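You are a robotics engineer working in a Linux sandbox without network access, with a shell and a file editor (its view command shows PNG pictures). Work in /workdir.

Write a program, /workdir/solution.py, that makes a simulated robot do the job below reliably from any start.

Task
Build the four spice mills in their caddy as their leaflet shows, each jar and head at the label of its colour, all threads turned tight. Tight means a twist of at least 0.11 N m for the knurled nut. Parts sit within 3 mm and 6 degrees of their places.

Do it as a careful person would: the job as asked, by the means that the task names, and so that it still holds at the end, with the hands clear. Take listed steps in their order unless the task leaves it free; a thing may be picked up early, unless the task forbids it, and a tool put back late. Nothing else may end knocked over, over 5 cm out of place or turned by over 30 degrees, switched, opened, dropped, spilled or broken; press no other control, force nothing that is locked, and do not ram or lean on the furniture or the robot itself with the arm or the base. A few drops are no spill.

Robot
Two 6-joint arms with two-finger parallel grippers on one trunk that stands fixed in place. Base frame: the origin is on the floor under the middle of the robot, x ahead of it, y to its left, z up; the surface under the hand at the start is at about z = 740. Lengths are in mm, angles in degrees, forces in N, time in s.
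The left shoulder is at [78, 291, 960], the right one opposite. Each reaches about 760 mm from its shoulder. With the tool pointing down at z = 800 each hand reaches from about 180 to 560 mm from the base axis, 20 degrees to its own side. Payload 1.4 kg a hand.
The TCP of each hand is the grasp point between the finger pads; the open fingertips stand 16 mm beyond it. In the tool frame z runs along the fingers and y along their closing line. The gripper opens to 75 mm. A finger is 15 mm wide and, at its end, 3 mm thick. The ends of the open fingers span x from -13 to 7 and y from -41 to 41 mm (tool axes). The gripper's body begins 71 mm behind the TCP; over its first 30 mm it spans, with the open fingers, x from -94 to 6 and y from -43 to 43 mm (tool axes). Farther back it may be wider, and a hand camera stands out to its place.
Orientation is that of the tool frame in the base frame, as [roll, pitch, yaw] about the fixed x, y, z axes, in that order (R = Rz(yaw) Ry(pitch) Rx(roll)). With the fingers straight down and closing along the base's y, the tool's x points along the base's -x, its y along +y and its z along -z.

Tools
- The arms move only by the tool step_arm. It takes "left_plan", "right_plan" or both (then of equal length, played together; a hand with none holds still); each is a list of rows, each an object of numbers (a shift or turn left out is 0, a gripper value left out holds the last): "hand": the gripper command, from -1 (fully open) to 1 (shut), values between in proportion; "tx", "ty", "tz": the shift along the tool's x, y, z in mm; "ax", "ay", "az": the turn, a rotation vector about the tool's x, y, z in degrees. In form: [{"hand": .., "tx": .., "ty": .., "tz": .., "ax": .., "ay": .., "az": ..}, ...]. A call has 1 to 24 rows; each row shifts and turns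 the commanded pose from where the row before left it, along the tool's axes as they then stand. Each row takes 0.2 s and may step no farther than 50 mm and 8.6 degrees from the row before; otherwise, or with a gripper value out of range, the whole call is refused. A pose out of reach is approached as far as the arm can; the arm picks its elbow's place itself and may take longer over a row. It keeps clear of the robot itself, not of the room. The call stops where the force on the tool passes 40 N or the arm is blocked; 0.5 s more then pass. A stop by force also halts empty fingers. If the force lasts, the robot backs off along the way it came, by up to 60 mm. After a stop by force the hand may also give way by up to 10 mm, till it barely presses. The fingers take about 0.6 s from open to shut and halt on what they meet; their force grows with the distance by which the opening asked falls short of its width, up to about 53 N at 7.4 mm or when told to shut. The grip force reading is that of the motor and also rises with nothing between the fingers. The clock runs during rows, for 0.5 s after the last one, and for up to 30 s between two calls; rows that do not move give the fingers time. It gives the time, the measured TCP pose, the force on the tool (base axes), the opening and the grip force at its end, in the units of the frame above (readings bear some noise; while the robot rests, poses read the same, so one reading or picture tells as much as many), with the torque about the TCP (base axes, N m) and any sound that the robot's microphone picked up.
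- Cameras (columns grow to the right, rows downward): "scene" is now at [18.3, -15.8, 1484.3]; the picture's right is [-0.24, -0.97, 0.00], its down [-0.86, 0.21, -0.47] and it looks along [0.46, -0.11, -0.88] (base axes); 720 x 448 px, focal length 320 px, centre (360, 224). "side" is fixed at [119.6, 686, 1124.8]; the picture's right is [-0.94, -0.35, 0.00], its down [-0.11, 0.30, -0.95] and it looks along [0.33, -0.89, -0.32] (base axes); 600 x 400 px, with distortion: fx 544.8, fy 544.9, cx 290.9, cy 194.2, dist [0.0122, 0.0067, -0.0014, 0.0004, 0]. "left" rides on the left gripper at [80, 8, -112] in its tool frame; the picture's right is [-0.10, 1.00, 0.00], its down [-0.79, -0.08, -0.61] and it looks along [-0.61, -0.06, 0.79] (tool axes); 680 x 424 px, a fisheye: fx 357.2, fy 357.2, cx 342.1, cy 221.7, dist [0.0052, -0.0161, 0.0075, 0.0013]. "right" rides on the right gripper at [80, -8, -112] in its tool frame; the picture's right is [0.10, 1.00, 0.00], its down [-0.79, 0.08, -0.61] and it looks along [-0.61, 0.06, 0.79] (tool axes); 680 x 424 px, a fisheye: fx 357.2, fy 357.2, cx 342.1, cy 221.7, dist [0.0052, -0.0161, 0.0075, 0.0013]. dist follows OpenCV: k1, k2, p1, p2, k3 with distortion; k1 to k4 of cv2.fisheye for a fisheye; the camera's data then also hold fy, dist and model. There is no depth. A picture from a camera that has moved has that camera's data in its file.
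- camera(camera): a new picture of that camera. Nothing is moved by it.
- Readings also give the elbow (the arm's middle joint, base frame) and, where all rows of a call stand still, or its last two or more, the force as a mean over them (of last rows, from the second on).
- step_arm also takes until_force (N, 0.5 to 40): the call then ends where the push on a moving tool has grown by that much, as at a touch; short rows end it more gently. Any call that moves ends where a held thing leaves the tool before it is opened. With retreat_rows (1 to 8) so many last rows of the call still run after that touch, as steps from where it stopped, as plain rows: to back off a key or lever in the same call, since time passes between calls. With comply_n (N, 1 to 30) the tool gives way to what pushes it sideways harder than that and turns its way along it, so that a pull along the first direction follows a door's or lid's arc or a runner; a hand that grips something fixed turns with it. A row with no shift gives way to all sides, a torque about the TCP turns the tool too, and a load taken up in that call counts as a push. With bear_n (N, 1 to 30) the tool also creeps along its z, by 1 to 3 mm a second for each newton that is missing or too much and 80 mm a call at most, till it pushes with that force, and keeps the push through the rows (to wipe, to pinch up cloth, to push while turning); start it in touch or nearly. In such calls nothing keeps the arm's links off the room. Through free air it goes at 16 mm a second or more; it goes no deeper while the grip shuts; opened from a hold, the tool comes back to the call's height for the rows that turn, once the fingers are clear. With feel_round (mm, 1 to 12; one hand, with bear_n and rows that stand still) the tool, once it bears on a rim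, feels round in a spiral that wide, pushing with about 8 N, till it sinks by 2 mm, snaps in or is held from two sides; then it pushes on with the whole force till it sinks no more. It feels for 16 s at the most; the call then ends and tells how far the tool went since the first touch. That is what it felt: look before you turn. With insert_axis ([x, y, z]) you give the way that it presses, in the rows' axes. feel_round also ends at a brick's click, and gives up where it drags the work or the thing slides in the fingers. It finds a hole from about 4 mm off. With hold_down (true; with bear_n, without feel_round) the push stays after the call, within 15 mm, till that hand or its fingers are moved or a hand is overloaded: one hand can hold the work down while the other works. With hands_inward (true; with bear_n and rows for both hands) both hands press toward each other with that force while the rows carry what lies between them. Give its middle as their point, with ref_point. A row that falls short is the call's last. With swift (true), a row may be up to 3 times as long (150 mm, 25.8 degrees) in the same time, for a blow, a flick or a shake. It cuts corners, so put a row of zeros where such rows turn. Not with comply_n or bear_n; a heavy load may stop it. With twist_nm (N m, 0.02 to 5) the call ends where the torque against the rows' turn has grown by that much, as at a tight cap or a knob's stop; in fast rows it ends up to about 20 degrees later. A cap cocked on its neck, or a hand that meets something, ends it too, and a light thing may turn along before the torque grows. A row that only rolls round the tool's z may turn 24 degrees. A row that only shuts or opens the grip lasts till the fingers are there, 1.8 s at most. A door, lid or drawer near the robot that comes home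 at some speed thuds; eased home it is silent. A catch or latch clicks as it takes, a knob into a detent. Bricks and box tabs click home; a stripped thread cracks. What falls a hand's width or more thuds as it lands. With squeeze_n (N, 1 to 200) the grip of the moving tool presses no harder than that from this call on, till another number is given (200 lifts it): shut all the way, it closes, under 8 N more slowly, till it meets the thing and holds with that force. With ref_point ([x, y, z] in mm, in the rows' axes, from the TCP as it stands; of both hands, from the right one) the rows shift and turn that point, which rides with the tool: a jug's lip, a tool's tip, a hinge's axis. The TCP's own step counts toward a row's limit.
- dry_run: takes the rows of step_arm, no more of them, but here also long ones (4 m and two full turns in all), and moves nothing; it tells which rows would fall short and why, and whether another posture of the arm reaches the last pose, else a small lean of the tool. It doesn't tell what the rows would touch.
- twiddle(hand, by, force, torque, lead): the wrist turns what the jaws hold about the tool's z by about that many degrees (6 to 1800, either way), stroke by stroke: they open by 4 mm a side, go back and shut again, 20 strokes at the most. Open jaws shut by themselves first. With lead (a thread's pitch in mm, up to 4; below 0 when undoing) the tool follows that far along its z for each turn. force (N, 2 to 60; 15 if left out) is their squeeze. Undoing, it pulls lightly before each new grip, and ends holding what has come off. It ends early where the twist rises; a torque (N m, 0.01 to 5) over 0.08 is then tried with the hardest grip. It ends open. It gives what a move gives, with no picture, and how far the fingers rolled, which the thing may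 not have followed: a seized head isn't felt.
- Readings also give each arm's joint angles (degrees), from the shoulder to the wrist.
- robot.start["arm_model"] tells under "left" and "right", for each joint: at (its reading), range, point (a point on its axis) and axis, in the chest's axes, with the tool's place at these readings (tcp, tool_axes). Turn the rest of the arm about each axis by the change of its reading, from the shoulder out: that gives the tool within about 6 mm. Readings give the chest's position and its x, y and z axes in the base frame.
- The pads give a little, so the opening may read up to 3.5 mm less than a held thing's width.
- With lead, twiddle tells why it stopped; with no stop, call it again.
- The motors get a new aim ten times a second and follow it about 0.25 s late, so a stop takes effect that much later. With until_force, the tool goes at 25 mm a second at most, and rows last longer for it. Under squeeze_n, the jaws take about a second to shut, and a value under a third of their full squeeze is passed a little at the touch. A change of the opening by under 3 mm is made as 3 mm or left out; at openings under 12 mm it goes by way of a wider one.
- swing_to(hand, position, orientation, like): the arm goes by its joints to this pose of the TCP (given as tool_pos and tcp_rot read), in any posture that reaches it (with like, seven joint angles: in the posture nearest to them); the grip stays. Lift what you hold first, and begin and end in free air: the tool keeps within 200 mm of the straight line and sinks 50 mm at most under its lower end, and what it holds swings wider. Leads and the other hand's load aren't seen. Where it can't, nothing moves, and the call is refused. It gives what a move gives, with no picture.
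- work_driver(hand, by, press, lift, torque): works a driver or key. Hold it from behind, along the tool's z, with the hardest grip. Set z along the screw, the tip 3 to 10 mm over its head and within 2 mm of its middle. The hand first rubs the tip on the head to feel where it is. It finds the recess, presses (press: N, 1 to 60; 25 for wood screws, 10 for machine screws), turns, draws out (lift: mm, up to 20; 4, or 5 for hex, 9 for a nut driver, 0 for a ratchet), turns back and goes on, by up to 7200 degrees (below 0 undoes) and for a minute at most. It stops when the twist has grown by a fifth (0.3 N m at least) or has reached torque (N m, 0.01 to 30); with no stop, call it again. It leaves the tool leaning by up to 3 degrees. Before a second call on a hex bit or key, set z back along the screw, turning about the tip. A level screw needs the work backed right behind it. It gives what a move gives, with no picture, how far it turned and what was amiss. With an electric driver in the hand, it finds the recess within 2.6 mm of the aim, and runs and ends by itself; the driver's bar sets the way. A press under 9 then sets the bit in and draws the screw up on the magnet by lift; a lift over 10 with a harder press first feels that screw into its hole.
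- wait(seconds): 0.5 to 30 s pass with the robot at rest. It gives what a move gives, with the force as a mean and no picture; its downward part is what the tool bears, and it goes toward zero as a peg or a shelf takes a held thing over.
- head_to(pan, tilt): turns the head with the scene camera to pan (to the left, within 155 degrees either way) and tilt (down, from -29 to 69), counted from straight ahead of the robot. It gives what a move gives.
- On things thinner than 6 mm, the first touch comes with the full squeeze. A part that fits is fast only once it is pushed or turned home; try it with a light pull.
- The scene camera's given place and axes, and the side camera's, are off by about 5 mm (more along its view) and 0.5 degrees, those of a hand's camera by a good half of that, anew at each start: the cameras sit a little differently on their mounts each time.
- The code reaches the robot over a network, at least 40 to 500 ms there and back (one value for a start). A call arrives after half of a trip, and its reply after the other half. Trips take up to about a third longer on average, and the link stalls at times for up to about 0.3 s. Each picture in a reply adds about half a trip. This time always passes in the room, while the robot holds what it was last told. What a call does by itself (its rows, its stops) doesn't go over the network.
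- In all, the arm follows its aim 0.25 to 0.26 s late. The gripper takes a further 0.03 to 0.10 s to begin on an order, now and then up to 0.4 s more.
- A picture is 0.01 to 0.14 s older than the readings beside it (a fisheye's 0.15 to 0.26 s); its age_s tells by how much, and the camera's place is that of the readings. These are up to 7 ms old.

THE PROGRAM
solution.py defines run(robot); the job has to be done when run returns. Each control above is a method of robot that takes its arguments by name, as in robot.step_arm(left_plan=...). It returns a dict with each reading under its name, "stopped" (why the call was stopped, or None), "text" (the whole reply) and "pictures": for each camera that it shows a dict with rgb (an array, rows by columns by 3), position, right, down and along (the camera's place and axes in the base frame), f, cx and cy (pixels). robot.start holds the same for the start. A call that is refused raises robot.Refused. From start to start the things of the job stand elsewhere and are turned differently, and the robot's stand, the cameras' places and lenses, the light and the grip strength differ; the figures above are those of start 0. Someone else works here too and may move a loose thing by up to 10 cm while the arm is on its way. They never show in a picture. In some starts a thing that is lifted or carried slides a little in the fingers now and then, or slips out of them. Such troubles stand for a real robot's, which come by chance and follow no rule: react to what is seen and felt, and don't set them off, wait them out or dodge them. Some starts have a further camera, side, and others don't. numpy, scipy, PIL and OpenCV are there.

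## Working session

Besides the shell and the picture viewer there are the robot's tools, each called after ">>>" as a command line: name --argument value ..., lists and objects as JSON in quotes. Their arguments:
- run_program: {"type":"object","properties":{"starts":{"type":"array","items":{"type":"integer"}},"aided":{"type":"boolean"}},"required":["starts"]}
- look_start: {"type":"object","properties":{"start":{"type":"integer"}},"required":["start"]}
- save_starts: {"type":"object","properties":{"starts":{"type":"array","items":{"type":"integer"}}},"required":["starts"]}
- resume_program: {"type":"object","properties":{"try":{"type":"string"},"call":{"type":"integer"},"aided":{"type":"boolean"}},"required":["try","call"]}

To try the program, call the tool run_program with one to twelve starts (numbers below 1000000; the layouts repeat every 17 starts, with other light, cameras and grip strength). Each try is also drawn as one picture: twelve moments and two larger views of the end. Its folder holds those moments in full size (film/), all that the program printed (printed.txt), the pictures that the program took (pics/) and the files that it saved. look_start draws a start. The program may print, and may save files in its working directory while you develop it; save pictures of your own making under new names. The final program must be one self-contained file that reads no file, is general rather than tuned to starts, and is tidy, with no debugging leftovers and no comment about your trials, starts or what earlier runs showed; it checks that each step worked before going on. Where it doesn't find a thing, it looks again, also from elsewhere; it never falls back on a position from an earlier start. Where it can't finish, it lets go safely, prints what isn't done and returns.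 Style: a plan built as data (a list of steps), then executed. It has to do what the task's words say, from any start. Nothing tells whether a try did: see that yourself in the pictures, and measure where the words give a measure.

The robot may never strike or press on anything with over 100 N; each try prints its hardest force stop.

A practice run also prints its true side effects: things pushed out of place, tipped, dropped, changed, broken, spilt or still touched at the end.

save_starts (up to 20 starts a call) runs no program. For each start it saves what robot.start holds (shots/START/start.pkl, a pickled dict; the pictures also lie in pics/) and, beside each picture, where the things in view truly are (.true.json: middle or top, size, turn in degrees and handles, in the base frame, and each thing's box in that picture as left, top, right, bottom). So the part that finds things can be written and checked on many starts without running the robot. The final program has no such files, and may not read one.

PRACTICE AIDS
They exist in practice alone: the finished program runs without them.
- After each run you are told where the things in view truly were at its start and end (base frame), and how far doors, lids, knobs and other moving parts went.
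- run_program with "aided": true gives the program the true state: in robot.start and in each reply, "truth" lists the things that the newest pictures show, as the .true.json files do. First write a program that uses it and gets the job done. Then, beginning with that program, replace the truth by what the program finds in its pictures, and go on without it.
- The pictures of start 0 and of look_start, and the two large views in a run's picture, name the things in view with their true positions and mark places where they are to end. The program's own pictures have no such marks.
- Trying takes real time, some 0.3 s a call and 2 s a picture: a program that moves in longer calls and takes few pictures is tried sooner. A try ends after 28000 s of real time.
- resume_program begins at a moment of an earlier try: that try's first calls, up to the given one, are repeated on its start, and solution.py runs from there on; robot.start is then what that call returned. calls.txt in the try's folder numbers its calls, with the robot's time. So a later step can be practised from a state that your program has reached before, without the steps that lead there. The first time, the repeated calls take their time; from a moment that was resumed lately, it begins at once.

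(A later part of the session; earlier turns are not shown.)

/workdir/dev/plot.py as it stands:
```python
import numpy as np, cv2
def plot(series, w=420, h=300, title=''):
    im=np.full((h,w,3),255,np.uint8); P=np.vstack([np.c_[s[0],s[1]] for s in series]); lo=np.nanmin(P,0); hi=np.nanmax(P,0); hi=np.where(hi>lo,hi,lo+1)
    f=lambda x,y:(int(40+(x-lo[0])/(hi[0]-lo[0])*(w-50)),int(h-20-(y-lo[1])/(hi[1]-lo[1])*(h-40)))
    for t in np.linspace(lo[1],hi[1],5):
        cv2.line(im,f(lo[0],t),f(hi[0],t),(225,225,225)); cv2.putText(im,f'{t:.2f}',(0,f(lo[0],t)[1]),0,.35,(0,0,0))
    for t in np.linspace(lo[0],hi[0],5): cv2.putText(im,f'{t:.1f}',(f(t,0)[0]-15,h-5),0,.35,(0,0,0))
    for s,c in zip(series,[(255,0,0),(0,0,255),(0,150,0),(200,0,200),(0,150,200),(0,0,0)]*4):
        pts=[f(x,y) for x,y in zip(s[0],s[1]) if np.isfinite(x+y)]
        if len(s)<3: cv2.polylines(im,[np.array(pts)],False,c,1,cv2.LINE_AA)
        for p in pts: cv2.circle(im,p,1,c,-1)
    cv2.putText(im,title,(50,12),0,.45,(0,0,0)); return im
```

```bash
cd /workdir && cat dev/head.py dev/lib.py dev/s1.py dev/sn.py dev/p1.py; for f in e9 e10 e11 e12; do echo "## $f"; cat dev/$f.py; done
```

```text
import pickle, os, copy, time as _time
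import numpy as np
np.set_printoptions(precision=2, suppress=True, linewidth=220, legacy='1.25')
DEV = {'calls': 0, 'n': 0}
def note(*a):
    if DEV.get('quiet'): return
    if DEV.get('stdout'): print(*a); return
    with open('log.txt', 'a') as f: print(f"[{DEV['calls']}]", *a, file=f)
class Counted:
    def __init__(s, r): s.r = r; s.start = r.start; s.Refused = r.Refused
    def __getattr__(s, k):
        f = getattr(s.r, k)
        def g(**kw):
            out = f(**kw); DEV['calls'] += 1; return out
        return g
def slim(v):
    return {k: x for k, x in vars(v).items() if k not in ('field', 'mask')}
def freeze(o):
    "object graph -> plain data, so that it can be read under another module name"
    import io
    class P(pickle.Pickler):
        def persistent_id(s, x):
            if isinstance(x, type) and x.__name__ in ('Thing', 'Arm', 'Chain', 'Room', 'Hands', 'Job', 'View', 'Grip', 'Mill'): return x.__name__
            if type(x).__name__ in ('Counted', 'FakeRobot', 'SimRobot'): return 'robot'
    b = io.BytesIO(); P(b).dump(o); return b.getvalue()
def thaw(data, robot=None):
    import io
    class U(pickle.Unpickler):
        def persistent_load(s, k): return robot if k == 'robot' else (globals().get('Job', globals()['Hands']) if k == 'Hands' else globals()[k])
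    return U(io.BytesIO(data)).load()
def checkpoint(job):
    open(f"state_{DEV['calls']:04d}.pkl", 'wb').write(freeze(job))
def snap(tag, view, *things):
    "picture with outlines"
    import cv2
    os.makedirs('snaps', exist_ok=True); DEV['n'] += 1
    U = []
    for t in things:
        pts, _ = outline(OUTLINES[t.kind], (view.place - t.place) @ t.axes); U.append(view.project(t.place + pts @ t.axes.T))
    c = (U[0].min(0) + U[0].max(0)) / 2; r = max(60, (U[0].max(0) - U[0].min(0)).max() * .75)
    s = 330 / (2 * r); M = np.array([[-s, 0, 165 + s * c[0]], [0, -s, 165 + s * c[1]]])
    im = cv2.warpAffine((255 * (view.rgb / 255.) ** .7).astype(np.uint8), M, (330, 330), flags=cv2.INTER_CUBIC)[..., ::-1].copy()
    for u, col in zip(U, ((0, 255, 255), (255, 0, 255), (0, 255, 0), (255, 255, 0))):
        for p in u @ M[:, :2].T + M[:, 2]:
            if np.abs(p).max() < 1000: cv2.circle(im, (int(p[0] * 16), int(p[1] * 16)), 10, col, -1, cv2.LINE_AA, 4)
    cv2.putText(im, f"{DEV['calls']} {tag}", (3, 12), 0, .42, (0, 255, 0))
    name = f"snaps/{DEV['calls']:04d}_{DEV['n']:03d}_{tag.replace(' ', '_')}"
    cv2.imwrite(name + '.png', im)
    open(name + '.pkl', 'wb').write(freeze((slim(view), things)))
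def resume(robot, run, call):
    DEV['calls'] = call
    job = thaw(open(f'/workdir/runs/{run}/state_{call:04d}.pkl', 'rb').read(), Counted(robot))
    return job
import os; os.environ['OMP_NUM_THREADS']='1'
import pickle, glob, json, sys, time
sys.path.insert(0,'/workdir'); sys.path.insert(0,'/workdir/dev')
exec(open('/workdir/dev/head.py').read()); DEV['stdout']=True
for f in sorted(glob.glob('/workdir/src/*.py')): exec(compile(open(f).read(),f,'exec'))
cv2.setNumThreads(1)
from mont import mont
from plot import plot
np.set_printoptions(precision=2,suppress=True,linewidth=200)
class FakeRobot:
    def __init__(s,n): s.start=pickle.load(open(f'/workdir/shots/{n%17}/start.pkl','rb'))
def mkview(d):
    v=View.__new__(View); v.__dict__.update(d); return v
def truth(n):
    T={}
    for f in glob.glob(f'/workdir/shots/{n%17}/pics/*.true.json'):
        for t in json.load(open(f))['things']: T[(t['name'],tuple(t['centre']))]=t
    return list(T.values())
def save(name,rgb): cv2.imwrite('/workdir/v/'+name+'.png',np.clip(rgb[...,::-1] if rgb.ndim==3 else rgb,0,255).astype(np.uint8))

def load(run,n=23):
    "calibrated views + arms of a survey log (cached)"
    st=int(run.split('start')[1]); f=f'/workdir/runs/{run}/cal2.pkl'
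    arms={s:Arm(FakeRobot(st),s) for s in ('left','right')}
    V=[mkview(v) for v in pickle.load(open(f'/workdir/runs/{run}/log.pkl','rb'))[0]]
    if not os.path.exists(f):
        calibrate(arms,V[:n])
        for v in V[n:]:
            a=arms[v.side]; v.tcp,v.tool=a.chain.pose(v.joints+a.offsets); v.place=v.tcp+v.tool@a.mount[0]; v.axes=v.tool@a.mount[1]
        pickle.dump(([(v.tcp,v.tool,v.place,v.axes) for v in V],{s:(a.offsets,a.mount,a.chain.tilt,a.chain.shift) for s,a in arms.items()}),open(f,'wb'))
    P,C=pickle.load(open(f,'rb'))
    for v,p in zip(V,P): v.tcp,v.tool,v.place,v.axes=p
    for s,a in arms.items(): a.offsets,a.mount,a.chain.tilt,a.chain.shift=C[s]
    return V,arms
def bright(rgb,g=.7): return (255*(rgb/255.)**g).astype(np.uint8)
def overlay(v,edges,place,axes=np.eye(3),r=50,size=330,centre=None,dots=True):
    pts,_=outline(edges,(v.place-place)@axes); uv=v.project(place+pts@axes.T)
    c=(uv.min(0)+uv.max(0))/2 if centre is None else v.project(centre)
    if r is None: r=(uv.max(0)-uv.min(0)).max()*.6+4
    s=size/(2*r); M=np.array([[-s,0,size/2+s*c[0]],[0,-s,size/2+s*c[1]]])
    im=cv2.warpAffine(bright(v.rgb),M,(size,size),flags=cv2.INTER_CUBIC)[...,::-1].copy()
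    if dots:
        for p in uv@M[:,:2].T+M[:,2]: cv2.circle(im,(int(p[0]*16),int(p[1]*16)),14,(0,255,255),-1,cv2.LINE_AA,4)
    return im
def snaps(run,key=''):
    out=[]
    for f in sorted(glob.glob(f'/workdir/runs/{run}/snaps/*{key}*.pkl')):
        d,things=thaw(open(f,'rb').read()); out.append((os.path.basename(f)[:-4],mkview(d),things))
    return out
from lib import *
def state(run,k=-1):
    f=sorted(glob.glob(f'/workdir/runs/{run}/state_*.pkl'))[k]; return thaw(open(f,'rb').read())
def views(run): return [mkview(d) for d in thaw(open(f'/workdir/runs/{run}/views.pkl','rb').read())]
if __name__=='__main__':
  for run in sorted(glob.glob('/workdir/runs/011_start*')):
    run=run.split('/')[-1]; n=int(run.split('start')[1])
    if not glob.glob(f'/workdir/runs/{run}/state_*.pkl'): continue
    j=state(run); T=truth(n); A=[];B=[];bad=[];dy=[]
    for t in j.room.things:
        c=[u for u in T if u['name'].endswith(t.kind)]
        if not c: continue
        u=min(c,key=lambda u:np.hypot(*(t.place[:2]-u['centre'][:2]))); A.append(t.place[:2]); B.append(u['centre'][:2])
        name={'sea':'blue','pink':'red','pepper':'black','dill':'green'}.get(u['name'].split()[0],u['name'].split()[0])
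        if t.colour and name!=t.colour: bad.append(u['name'])
        if t.kind=='jar': dy.append(wrap(t.yaw/DEG-u['yaw'],90))
    A=np.array(A);B=np.array(B); M,_=cv2.estimateAffinePartial2D(A,B,ransacReprojThreshold=4); e=np.linalg.norm(A@M[:,:2].T+M[:,2]-B,axis=1)
    print(n,len(A),'err',e.mean().round(2),e.max().round(1),'scale',np.hypot(*M[0,:2]).round(4),'yaw',np.array(dy)+np.degrees(M[1,0]),bad,list(j.pockets),'min score',{k:round(min(t.score for t in j.room.things if t.kind==k),2) for k in TOPS})
import sys,glob,cv2,numpy as np
run=sys.argv[1]; lo=int(sys.argv[2]) if len(sys.argv)>2 else 0; hi=int(sys.argv[3]) if len(sys.argv)>3 else 99999; key=sys.argv[4] if len(sys.argv)>4 else ''
F=[f for f in sorted(glob.glob(f'/workdir/runs/{run}/snaps/*.png')) if lo<=int(f.split('/')[-1][:4])<=hi and key in f.split('/')[-1]][:20]
I=[cv2.imread(f) for f in F]; n=4 if len(I)<=16 else 5
while len(I)%n: I.append(I[0]*0)
cv2.imwrite('/workdir/v/a.png',np.vstack([np.hstack(I[k:k+n]) for k in range(0,len(I),n)]))
from s1 import *
SEATS={'jar':11.5,'ring':85.3,'cone':86,'head':93,'nut':123}
def go(run,verbose=True):
    j=state(run); room=j.room; arms=list(j.arms.values()); mills={}; out=[]
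    for kind in ('jar','ring','cone','head','nut'):
        todo=[t for t in room.things if t.kind==kind]
        for colour,y in j.pockets.items():
            if not todo: continue
            own=[j.caddy] if kind=='jar' else mills[colour]
            goal=Thing(kind,j.caddy.place+j.caddy.axes@[0,y,11.5+(0 if kind=='jar' else SEATS[kind])],j.caddy.axes)
            t=[t for t in todo if t.colour in (None,colour)]
            if not t: continue
            t=min(t,key=lambda t:np.linalg.norm(t.place-goal.place)); todo.remove(t)
            for leg in range(3):
                t0=time.time()
                try: take,give,end=plan_carry(room,arms,t,goal,own)
                except Trouble as e: print(run,'FAIL',kind,colour,t.place,e); end=goal; take=None
                if take:
                    d=lambda g:f"hd{np.degrees(np.arctan2(-g.rot[0,1],g.rot[1,1])):5.0f} rise{g.rise:4.0f} c{g.cost:4.1f}"
                    lean=np.degrees(np.arcsin(take.rot[2,0]*-1))
                    if verbose: print(f"{kind:5}{colour:6}",t.place[:2].round(),take.arm.side[0],f"lean{lean:4.0f}",d(take),'|',d(give),'' if end is goal else end.place[:2],f"{time.time()-t0:.1f}s")
                    out.append((kind,lean,take.cost,give.cost,end is goal))
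                t.place,t.axes=end.place,end.axes
                if end is goal: break
            mills.setdefault(colour,[]).append(t)
    return out
if __name__=='__main__':
    for n in sys.argv[1:]: print(n); go('011_start'+n)
## e9
def state_line(arm):
    r = arm.reply; s = arm.side
    return f"F{np.array(r[s + '_ft_force'])} M{np.array(r[s + '_moment'])} w{arm.width} {r.get('sound', '')}"
def run(robot):
    job = resume(robot, '012_start0', 119)
    room, arms, caddy = job.room, list(job.arms.values()), job.caddy
    jar = [t for t in room.things if t.kind == 'jar' and t.colour == 'green'][0]
    own = [jar]
    for kind in ('ring', 'cone', 'head'):
        part = min([t for t in room.things if t.kind == kind and t.colour in (None, 'green')], key=lambda t: np.linalg.norm(t.place - jar.place))
        goal = Thing(kind, jar.place + SEATS[kind] * UP)
        take, give, end = plan_carry(room, arms, part, goal, own)
        job.take(part, take)
        arm = give.arm
        tcp, rot = job.tool_for(goal, give.rot)
        job.travel(arm, lane(tcp, rot, give.rise), rot)
        checkpoint(job)
        clear = 119.5 - SEATS[kind]
        for rise in (clear + 14, clear + 4, clear + 3):
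            view = arm.look()
            job.check_load(arm, view, (.5, .3, .5, .3, 1, 0))
            found = fit(jar, [view], (1, 1, .4, 0, 0, .3), 3, covered_by(room.without(jar) + [job.in_hand(arm)]))
            note('jar', found.place - jar.place, found.score); snap('jar', view, found, job.in_hand(arm))
            goal.place = found.place + SEATS[kind] * UP
            tcp, rot = job.tool_for(goal, rot)
            if rise > clear + 3: arm.glide(tcp + rise * UP, rot, 4)
            note('at', job.in_hand(arm).place - goal.place)
        arm.settle(tcp + rise * UP, rot, job.load.place); note('settle', DEV['settle'][-1])
        checkpoint(job)
        for rise in [clear - 1, clear - 5, clear - 12, 8, 3, 0, -2, -4, -6, -8, -10, -12]:
            arm.glide(tcp + rise * UP, rot, 1.5, free=False)
            at = job.in_hand(arm).place - goal.place
            note('down', rise, at, state_line(arm))
            if at[2] - rise > 5: break
        view = arm.look(); snap('down', view, job.in_hand(arm), found)
        arm.open(GRIPS[kind][2] - 6)
        note('open', job.in_hand(arm).place - goal.place, state_line(arm))
        part.place = goal.place; room.things.append(part); job.load = None; own.append(part)
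        arm.glide(lane(tcp, rot, 25), rot)
        view = arm.look()
        found = fit(part, [view], (1, 1, 5, 0, 0, 0), 4); snap('after', view, found); note('after', found.place - jar.place, found.score)
        arm.glide(lane(tcp, rot, 45), rot); arm.glide(lane(tcp, rot, give.rise), rot)
        checkpoint(job)
## e10
def state_line(arm):
    r = arm.reply; s = arm.side
    extra = {k: v for k, v in r.items() if 'sound' in k or 'hear' in k}
    return f"F{np.array(r[s + '_ft_force'])} M{np.array(r[s + '_moment'])} w{arm.width} lag{(arm.command - arm.q) / DEG} {extra or ''}"
def run(robot):
    job = resume(robot, '013_start0', 236)
    room, arms, caddy = job.room, list(job.arms.values()), job.caddy
    jar = [t for t in room.things if t.kind == 'jar' and t.colour == 'green'][0]
    own = [t for t in room.things if t.kind != 'caddy' and np.hypot(*(t.place - jar.place)[:2]) < 10]
    head = [t for t in own if t.kind == 'head'][0]; head.place = jar.place + 83 * UP
    part = min([t for t in room.things if t.kind == 'nut'], key=lambda t: np.linalg.norm(t.place - jar.place))
    goal = Thing('nut', jar.place + 113 * UP)
    take, give, end = plan_carry(room, arms, part, goal, own)
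    job.take(part, take)
    arm = give.arm
    lean = np.arcsin(-give.rot[2, 0])
    tcp, rot = job.tool_for(goal, attitude(60 * DEG, lean))
    job.travel(arm, lane(tcp, rot, 45), rot)
    checkpoint(job)
    for rise in (22, 11, 10):
        view = arm.look()
        job.check_load(arm, view, (.5, .3, .5, .3, 1, 0))
        found = fit(head, [view], (1, 1, .4, 0, 0, 0), 3, covered_by([job.in_hand(arm)]))
        note('head', found.place - head.place, found.score); snap('head', view, found, job.in_hand(arm))
        goal.place = found.place + 30 * UP
        tcp, rot = job.tool_for(goal, rot)
        if rise > 10: arm.glide(tcp + rise * UP, rot, 4)
        note('at', job.in_hand(arm).place - goal.place)
    arm.settle(tcp + rise * UP, rot, job.load.place); note('settle', DEV['settle'][-1])
    checkpoint(job)
    for rise in [7, 5, 3, 1, -1, -3]:
        arm.glide(tcp + rise * UP, rot, 1.0, free=False)
        at = job.in_hand(arm).place - goal.place
        note('down', rise, at, state_line(arm))
        if at[2] - rise > 3.5: break
    view = arm.look(); snap('down', view, job.in_hand(arm), found)
    job.goal = goal; job.rot = rot
    checkpoint(job)
    for k in range(6):
        rots = about_z(-(20 * k + np.array([5, 10, 15, 20, 20])) * DEG) @ rot
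        arm.follow(arm.joints_for(goal.place + rise * UP - rots @ job.load.place, rots), free=False)
        held = job.in_hand(arm)
        note('turn', round(held.yaw / DEG, 1), held.place - goal.place, state_line(arm))
    note(arm.reply['text'])
    view = arm.look(); snap('turned', view, job.in_hand(arm), found)
    checkpoint(job)
## e11
def state_line(arm):
    r = arm.reply; s = arm.side
    extra = [k + str(v) for k, v in r.items() if not (k.startswith(('left', 'right', 'chest', 'head')) or k in ('time', 'text', 'pictures', 'stopped'))]
    return f"F{np.array(r[s + '_ft_force'])} M{np.array(r[s + '_moment'])} w{arm.width} lag{(arm.command - arm.q) / DEG} {extra or ''}"
def run(robot):
    job = resume(robot, '014_start0', 281)
    arm = job.arms['right']; goal = job.goal; rot = job.rot; nut = job.in_hand(arm)
    head = Thing('head', goal.place - 30 * UP)
    height = nut.place[2] - goal.place[2]
    def arc(a, b, rise, step=7):
        rots = about_z(np.r_[np.linspace(a, b, int(abs(a - b) / step) + 2)[1:], b] * DEG) @ rot
        return arm.joints_for(goal.place + rise * UP - rots @ job.load.place, rots)
    for stroke in range(14):
        arm.open(34)
        arm.follow(arc(-120, 0, height + 1.0))
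        view = arm.look()
        h = fit(head, [view], (1, 1, .3, 0, 0, 0), 2, covered_by([Thing('nut', goal.place + height * UP)]))
        n = fit(Thing('nut', h.place + (30 + height) * UP), [view], (.1, .1, 1, 0, 0, 0), 2)
        snap('open', view, n, h)
        height = n.place[2] - h.place[2] - 30
        goal.place[:2] = h.place[:2]
        arm.settle(goal.place + (height + .7) * UP - rot @ job.load.place, rot, job.load.place, (.7, .7, .7, 1.5, 1.5, 1.5), 3)
        arm.shut(15)
        note('stroke', stroke, 'height', round(height, 2), h.place - head.place, round(h.score, 2), round(n.score, 2), job.in_hand(arm).place - goal.place, state_line(arm))
        checkpoint(job)
        for a in (0, -40, -80):
            arm.follow(arc(a, a - 40, height - 1.5), free=False)
            held = job.in_hand(arm)
            note('   ', round(held.yaw / DEG, 1), held.place - goal.place, state_line(arm))
        if arm.reply['right_moment'][2] > .2: break
    arm.open(34)
    checkpoint(job)
## e12
def state_line(arm):
    r = arm.reply; s = arm.side
    extra = [k + str(v) for k, v in r.items() if not (k.startswith(('left', 'right', 'chest', 'head')) or k in ('time', 'text', 'pictures', 'stopped'))]
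    return f"F{np.array(r[s + '_ft_force'])} M{np.array(r[s + '_moment'])} w{arm.width} lag{(arm.command - arm.q) / DEG} {extra or ''}"
def run(robot):
    job = resume(robot, '015_start0', 415)
    arm = job.arms['right']; goal = job.goal; rot = job.rot; nut = job.in_hand(arm)
    head = Thing('head', goal.place - 30 * UP)
    height = 0
    def arc(a, b, rise, step=7):
        rots = about_z(np.r_[np.linspace(a, b, int(abs(a - b) / step) + 2)[1:], b] * DEG) @ rot
        return arm.joints_for(goal.place + rise * UP - rots @ job.load.place, rots)
    last = -120
    for stroke, squeeze in enumerate([10, 10, 10, 10, 15, 22, 32, 50]):
        arm.follow(arc(last, 0, 2.0))
        view = arm.look()
        h = fit(head, [view], (1, 1, .3, 0, 0, 0), 2, covered_by([Thing('nut', goal.place + height * UP)]))
        n = fit(Thing('nut', h.place + (30 + height) * UP), [view], (.1, .1, 1, 0, 0, 0), 2)
        c = fit(job.caddy, [view], (2, 2, .3, 0, 0, 1), 3, covered_by(job.room.without(job.caddy)))
        snap('open', view, n, h)
        height = n.place[2] - h.place[2] - 30
        goal.place[:2] = h.place[:2]
        arm.settle(goal.place + (1.) * UP - rot @ job.load.place, rot, job.load.place, (.7, .7, .7, 1.5, 1.5, 1.5), 3)
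        arm.shut(squeeze)
        note('stroke', stroke, squeeze, 'height', round(height, 2), h.place - head.place, 'caddy', c.place - job.caddy.place, round((c.yaw - job.caddy.yaw) / DEG, 1), job.in_hand(arm).place - goal.place, state_line(arm))
        checkpoint(job)
        for a in range(0, -120 if stroke < 4 else -60, -15):
            arm.follow(arc(a, a - 15, 0., 4), free=False); last = a - 15
            held = job.in_hand(arm)
            note('   ', round(held.yaw / DEG, 1), held.place - goal.place, state_line(arm))
        arm.open(34)
    checkpoint(job)
```

View /workdir/start0/pics/000_scene.png

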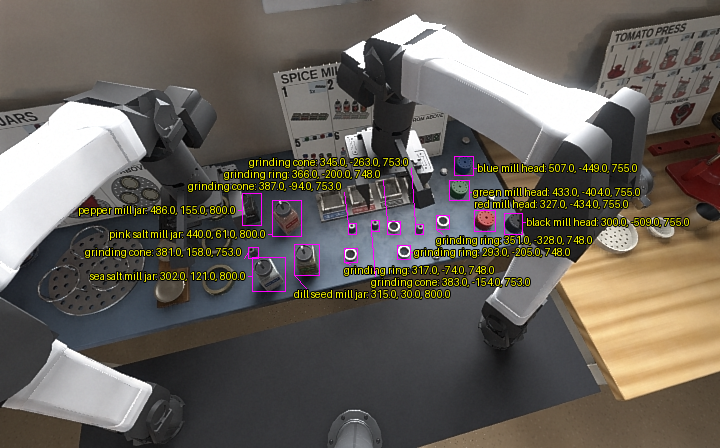

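```bash
cd /workdir && for f in e7 e8 e13 e14 e15; do echo "## $f"; cat dev/$f.py; done; cat dev/h1.py dev/h2.py; ls runs; ls v; cat runs/019_start0/log.txt | head -60
```

```text
## e7
def run(robot):
    job = Hands(Counted(robot))
    views = job.survey()
    job.park()
    checkpoint(job)
    open('views.pkl', 'wb').write(freeze([slim(v) for v in views]))
    print(len(views), 'views', [sum(t.kind == k for t in job.room.things) for k in TOPS])
## e8
def state_line(arm):
    r = arm.reply; s = arm.side
    return f"F{np.array(r[s + '_ft_force'])} M{np.array(r[s + '_moment'])} w{arm.width} lag{(arm.command - arm.q) / DEG}"
def run(robot):
    job = resume(robot, '011_start0', 84)
    room, arms, caddy = job.room, list(job.arms.values()), job.caddy
    jar = [t for t in room.things if t.kind == 'jar' and t.colour == 'black'][0]
    jar = [t for t in room.things if t.kind == 'jar' and t.colour == 'green'][0]
    goal = Thing('jar', caddy.place + caddy.axes @ [0, job.pockets['green'], 11.5], caddy.axes)
    take, give, end = plan_carry(room, arms, jar, goal, [caddy])
    job.take(jar, take)
    arm = give.arm
    tcp, rot = job.tool_for(goal, give.rot)
    job.travel(arm, lane(tcp, rot, give.rise), rot)
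    checkpoint(job)
    for rise in (30, 21):
        view = arm.look()
        job.check_load(arm, view)
        found = fit(caddy, [view], (2, 2, .4, 0, 0, .3), 4, covered_by(room.without(caddy) + [job.in_hand(arm)]))
        goal.place = found.place + found.axes @ [0, job.pockets['green'], 11.5]
        note('caddy', found.place - caddy.place, found.score); snap('caddy', view, found)
        tcp, rot = job.tool_for(goal, rot)
        arm.glide(tcp + rise * UP, rot)
        note('at', job.in_hand(arm).place - goal.place)
    arm.settle(tcp + rise * UP, rot, job.load.place); note('settle', DEV['settle'][-1])
    for rise in (12, 4, 0, -2, -4, -6):
        arm.glide(tcp + rise * UP, rot, 3, free=rise > 3)
        note('down', rise, job.in_hand(arm).place - goal.place, state_line(arm))
    arm.open(60)
    note('open', job.in_hand(arm).place - goal.place, state_line(arm))
    jar.place, jar.axes = goal.place, goal.axes; room.things.append(jar); job.load = None
    arm.glide(lane(tcp, rot, 45), rot); arm.glide(lane(tcp, rot, give.rise), rot)
    found = job.spot(arm.look(), jar); jar.place, jar.axes = found.place, found.axes
    checkpoint(job)
## e13
def state_line(arm):
    r = arm.reply; s = arm.side
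    return f"F{np.array(r[s + '_ft_force'])} w{arm.width}"
def run(robot):
    job = resume(robot, '013_start0', 180)
    arm = job.arms['right']; jar = [t for t in job.room.things if t.kind == 'jar' and t.colour == 'green'][0]
    rot = arm.pose()[1]
    for k, off in enumerate([1, 1, 1.5, 1.5, 2, 2, 2.5, 2.5, 3, 3, 4]):
        view = arm.look()
        job.check_load(arm, view, (.5, .3, .5, .3, 1, 0))
        found = fit(jar, [view], (1, 1, .4, 0, 0, .3), 3, covered_by(job.room.without(jar) + [job.in_hand(arm)]))
        goal = Thing('cone', found.place + 119.5 * UP)
        d = off * np.array([np.cos(k * 2.4), np.sin(k * 2.4), 0])
        tcp, rot = job.tool_for(goal, rot)
        arm.settle(tcp + d + 2.5 * UP, rot, job.load.place, (.3, .3, 1, 2, 2, 2), 5)
        note('offset', off, d, job.in_hand(arm).place - goal.place, 'jar', found.place - jar.place)
        for rise in (0, -3, -6):
            arm.glide(tcp + d + rise * UP, rot, 1.0, free=False)
            note('   ', rise, job.in_hand(arm).place - goal.place, state_line(arm))
        arm.glide(tcp + 7 * UP, rot, 2.0, free=False)
        arm.glide(tcp + 4 * UP, rot, 2.0, free=False)
## e14
def run(robot):
    job = resume(robot, '013_start0', 180)
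    arm = job.arms['right']
    tcp, rot = arm.pose(); arm.glide(tcp + 25 * UP, rot)
    rng = np.random.default_rng(0); T = [(arm.command.copy(), arm.q.copy(), 0)]
    way = np.ones(6); lag = arm.command - arm.q; base = arm.q.copy()
    for k in range(220):
        lag = arm.command - arm.q
        flip = (rng.random(6) < .25) | ((arm.q - base) * way > 1.5 * DEG)
        flip &= ~((arm.q - base) * way < -1.5 * DEG)
        way = np.where(flip, -way, way)
        step = rng.choice([0, .05, .1, .2, .4], 6) * DEG
        centre = np.radians([0, -.3, -.1, 0, -.1, 0]); half = np.radians([.3, 1.5, .7, 1.0, .8, .6])
        goal = np.where(flip, arm.q + centre + way * half, arm.command) + way * step
        mode = k % 3
        c0 = arm.command.copy()
        arm.send([[goal], [c0 + .6 * (goal - c0), goal, goal], [c0 + .8 * (goal - c0), c0 + .9 * (goal - c0), goal, goal, goal, goal, goal]][mode])
        T.append((arm.command.copy(), arm.q.copy(), mode))
    pickle.dump(T, open('trace.pkl', 'wb'))
## e15
def state_line(arm):
    r = arm.reply; s = arm.side
    return f"F{np.array(r[s + '_ft_force'])} Mz{r[s + '_moment'][2]} w{arm.width}"
def run(robot):
    job = resume(robot, '014_start0', 269)
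    arm = job.arms['right']; jar = [t for t in job.room.things if t.kind == 'jar' and t.colour == 'green'][0]
    head = Thing('head', jar.place + 83 * UP)
    rot = arm.pose()[1]; P = job.load.place
    def look(tag):
        view = arm.look()
        job.check_load(arm, view, (.5, .3, .5, .3, 1, 0))
        h = fit(head, [view], (1, 1, .2, 0, 0, 0), 3, covered_by([job.in_hand(arm)]))
        snap(tag, view, job.in_hand(arm), h)
        note('   seen', tag, job.in_hand(arm).place - h.place - 30 * UP, 'head', h.place - head.place)
        return h.place + 30 * UP
    for k, off in enumerate([4, 3, 3, 2.2, 2.2, 1.5, 1.5, 0.8, 0]):
        seat = look('hover'); P = job.load.place
        d = off * np.array([np.cos(k * 2.4), np.sin(k * 2.4), 0])
        arm.settle(seat + d + 10 * UP, rot, P, (.5, .5, 1, 2, 2, 2), 5)
        note('offset', off, d, job.in_hand(arm).place - seat)
        for rise in (6, 3, 0):
            arm.steer(seat + d + rise * UP, rot, P, free=False)
            note('   down', rise, job.in_hand(arm).place - seat, state_line(arm))
        look('down')
        def arc(a, b, rise):
            rots = about_z(np.r_[np.linspace(a, b, int(abs(a - b) / 5) + 2)[1:], b] * DEG) @ rot
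            arm.follow(arm.joints_for(seat + d + rise * UP - rots @ P, rots), free=False)
            note('   turn', b, job.in_hand(arm).place - seat, state_line(arm))
        arc(0, -45, 0); arc(-45, -90, 0)
        look('turned')
        arc(-90, 30, 4)
        arm.glide(seat + 13 * UP - about_z(30 * DEG) @ rot @ P, about_z(30 * DEG) @ rot, 2, free=False)
        note('   up', job.in_hand(arm).place - seat, state_line(arm))
        arc(30, 0, 13)
from lib import *
def holes(R,r,n=8):
    p,o=circle(r,30,n); P=np.concatenate([(p+[R,0,0])@about_z(k*np.pi/6).T for k in range(12)]); T=np.concatenate([np.cross(UP,o)@about_z(k*np.pi/6).T for k in range(12)])
    return lambda eye:(P,T)
S=[(v,t[0],None) for n,v,t in snaps('013_start0','spot_head')+snaps('013_start0','load_head')]+[(v,t[1],covered_by([t[0]])) for n,v,t in snaps('019_start0') if len(t)==2][::3]
def pose(v,h,hid,E):
    m=Match(E,[v],h.place,np.eye(3),None); g=lattice(span(2,.25),span(2,.25),np.arange(0,30,1.)); 
    s=m(h.place+np.c_[g[:,:2],0*g[:,0]]@h.axes.T,h.axes@about_z(g[:,2]*DEG)); b=g[s.argmax()]
    return h.place+h.axes@[b[0],b[1],0],h.axes@about_z(b[2]*DEG),s.max()
for R in (16.25,16.5,16.75,17): print(R,[round(np.mean([pose(*s,[holes(R,r)])[2] for s in S]),2) for r in (1.4,1.6,1.8)])
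P=[pose(*s,[holes(16.75,1.55)]) for s in S]
print(np.array([p[0]-s[1].place for p,s in zip(P,S)]).T)
def resp(e): return np.mean([Match([e],[s[0]],p[0],p[1],s[2])(p[0][None],p[1])[0] for s,p in zip(S,P)])
rs=np.arange(21,23.6,.25); print('   ',rs)
for f in (1,-1):
    for z in (30,29.5,29,28.5): print(f,z,np.array([resp(rim(r,z,f,64)) for r in rs]))
for z in (-.5,0,.5,1): print('foot',z,np.array([resp(rim(r,z,1,64)) for r in rs]))
print('flank',np.array([resp(flanks((r,2),(r,27))) for r in rs]))
from lib import *
S=[s for s in snaps('019_start0') if len(s[2])==2]
t0=time.time()
for n,v,(nut,h) in S:
    h0=Thing('head',np.r_[h.place[:2],nut.place[2]-35.8 if 'hover' not in n else h.place[2]])
    f=fit(h0,v,(1.5,1.5,.2,0,0,0),3,covered_by([nut])); print(n,nut.place-f.place-30*UP,f.place-h.place,round(f.score,2))
print((time.time()-t0)/len(S))
for n,v,(nut,h) in snaps('015_start0')+snaps('016_start0'):
    f=fit(h,v,(1.5,1.5,.2,0,0,0),3,covered_by([nut])); g=fit(Thing('nut',np.r_[f.place[:2],nut.place[2]]),v,(.15,.15,2,0,0,0),2); print(n,g.place-f.place-30*UP,round(g.score,2))
002_start1
003_start0
004_start0
004_start17
004_start2
005_start1
005_start5
006_start1
007_start1
008_start0
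008_start10
008_start11
008_start12
008_start15
008_start3
008_start4
008_start8
008_start9
009_start0
010_start0
011_start0
011_start1
011_start10
011_start11
011_start13
011_start14
011_start16
011_start2
011_start3
011_start5
011_start6
011_start7
012_start0
013_start0
014_start0
015_start0
016_start0
017_start0
018_start0
019_start0
P.pkl
a.png
b.png
mask.png
p.png
[270] load nut [-0.02 -0.01  0.04] [-0.02 -0.21 -0.  ] 1.53
[270]    seen hover [ 0.55  0.33 10.1 ] head [ 0.09  0.03 -0.  ]
[272] offset 4 [4. 0. 0.] [3.67 0.3  9.71]
[273]    down 6 [3.1  0.07 5.69] F[-3.7  0.  -0.3] Mz-0.02 w21.0
[274]    down 3 [3.29 0.32 5.42] F[-3.6  0.   0.7] Mz0.03 w21.0
[275]    down 0 [3.58 0.44 5.24] F[-3.2 -0.2  1.4] Mz0.01 w21.0
[276] load nut [-0.15  0.01  0.03] [-0.   -0.22  0.  ] 1.44
[276]    seen down [3.29 0.77 5.22] head [ 0.44 -0.16  0.01]
[277]    turn -45 [ 2.89 -1.06  6.13] F[ 2.7 -0.2 -0.1] Mz0.04 w21.0
[278]    turn -90 [ 1.27 -0.04  5.36] F[2.6 0.  0.3] Mz0.03 w21.0
[279] load nut [ 0.06 -0.06  0.23] [-0.   -0.02  0.  ] 1.36
[279]    seen turned [-1.62  0.19  5.1 ] head [ 2.94 -0.24  0.01]
[281]    turn 30 [ 1.26 -0.96  4.99] F[-1.5 -0.4  1. ] Mz-0.02 w21.0
[282]    up [-0.9   0.23 13.4 ] F[ 3.8  0.5 -0.9] Mz0.01 w21.0
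[283]    turn 0 [ 1.85 -0.61 15.67] F[2.8 0.3 0.3] Mz0.06 w21.0
[284] load nut [-0.17  0.08 -0.07] [ 0.   -0.46 -0.  ] 1.36
[284]    seen hover [ 1.15  1.07 15.79] head [ 0.78 -1.48 -0.02]
[287] offset 3 [-2.21  2.03  0.  ] [-2.02  2.38 10.91]
[288]    down 6 [-2.36  1.59  5.1 ] F[-1.  -0.2  3.1] Mz0.05 w21.0
[289]    down 3 [-2.23  1.38  4.91] F[-1.3  0.   1.9] Mz0.07 w21.0
[290]    down 0 [-2.08  1.35  4.41] F[-1.9  0.4  4.1] Mz0.02 w21.0
[291] load nut [-0.09 -0.04  0.09] [ 0.   -0.24 -0.  ] 1.48
[291]    seen down [-0.31  0.01  4.33] head [-0.9  -0.07 -0.02]
[292]    turn -45 [-0.59  0.53  5.41] F[ 3.7 -0.2  1.7] Mz0.1 w21.0
[293]    turn -90 [-0.14  0.76  4.95] F[2.2 1.  0.8] Mz0.09 w21.0
[294] load nut [-0.04 -0.02  0.13] [ 0.    0.35 -0.  ] 1.28
[294]    seen turned [-0.12 -0.51  4.8 ] head [ 0.81 -0.26  0.01]
[296]    turn 30 [-1.74  0.72  4.53] F[-3.3 -1.2 -0.5] Mz-0.02 w21.0
[297]    up [-1.7  -0.59 10.57] F[-3.1  0.3 -1. ] Mz-0.05 w21.0
[298]    turn 0 [-2.98  0.09 12.22] F[ 3.8 -0.1 -0.7] Mz0.04 w21.0
[299] load nut [-0.15  0.01 -0.05] [ 0.01 -0.21  0.  ] 1.43
[299]    seen hover [-2.07 -0.28 12.3 ] head [-0.07 -0.99 -0.04]
[304] offset 3 [ 0.26 -2.99  0.  ] [-0.06 -2.65  8.92]
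[305]    down 6 [ 1.32 -3.06  8.09] F[ 3.8 -0.2 -0.3] Mz-0.04 w21.0
[306]    down 3 [ 0.76 -2.56  5.45] F[-0.4  0.9  6.1] Mz0.02 w21.0
[307]    down 0 [ 0.83 -2.77  5.04] F[-3.7  0.   5.4] Mz-0.01 w21.0
[308] load nut [-0.11  0.02  0.03] [ 0.02 -0.24  0.  ] 1.42
[308]    seen down [ 0.31 -2.96  5.01] head [ 0.48 -0.69 -0.01]
[309]    turn -45 [ 0.59 -4.88  5.79] F[2.7 0.2 1.7] Mz0.05 w21.0
[310]    turn -90 [ 0.36 -4.7   5.87] F[ 3.1 -1.   1.6] Mz0.04 w21.0
[311] load nut [ 0.05 -0.04  0.18] [-0.01  0.13 -0.  ] 1.37
[311]    seen turned [-0.8  -5.15  5.62] head [ 1.06 -0.55  0.03]
[313]    turn 30 [ 0.27 -3.03  5.21] F[-3.2 -0.4 -1. ] Mz-0.02 w21.0
[314]    up [ 0.49 -0.93 12.17] F[ 1.2 -0.7 -1.8] Mz-0.01 w21.0
[315]    turn 0 [ 0.49 -4.49 13.66] F[ 3.6 -0.1 -0.3] Mz0.04 w21.0
[316] load nut [-0.17 -0.   -0.05] [ 0.01 -0.23  0.  ] 1.54
[316]    seen hover [-0.6  -5.38 13.69] head [1.1  0.03 0.01]
[321] offset 2.2 [1.34 1.75 0.  ] [ 1.65  1.65 10.42]
[322]    down 6 [1.86 1.98 6.2 ] F[-1.1 -0.5  1.4] Mz-0.04 w21.0
[323]    down 3 [1.85 1.63 5.24] F[-0.2  0.7  2.8] Mz-0.03 w21.0
[324]    down 0 [1.9  1.58 4.91] F[-1.9  0.7  3.8] Mz-0.01 w21.0
[325] load nut [-0.04  0.01  0.06] [-0.01 -0.05 -0.  ] 1.47
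[325]    seen down [2.92 2.39 4.89] head [ 0.1  -0.73 -0.02]
[326]    turn -45 [ 3.94 -0.43  5.67] F[ 3.2 -1.   0.2] Mz0.06 w21.0
[327]    turn -90 [ 5.07 -0.93  5.83] F[4.1 0.4 0.4] Mz0.01 w21.0
[328] load nut [-0.01  0.02  0.07] [0.   0.28 0.  ] 1.21
[328]    seen turned [ 5.05 -0.66  5.77] head [ 1.15 -0.23  0.01]
[330]    turn 30 [0.9  2.31 5.14] F[-4.2 -0.3 -0.4] Mz-0.03 w21.0
[331]    up [ 0.2  -1.23 14.29] F[ 0.3  0.2 -1.7] Mz0.01 w21.0
[332]    turn 0 [ 3.28 -0.15 15.87] F[ 3.8 -0.2 -0.8] Mz0.03 w21.0
```

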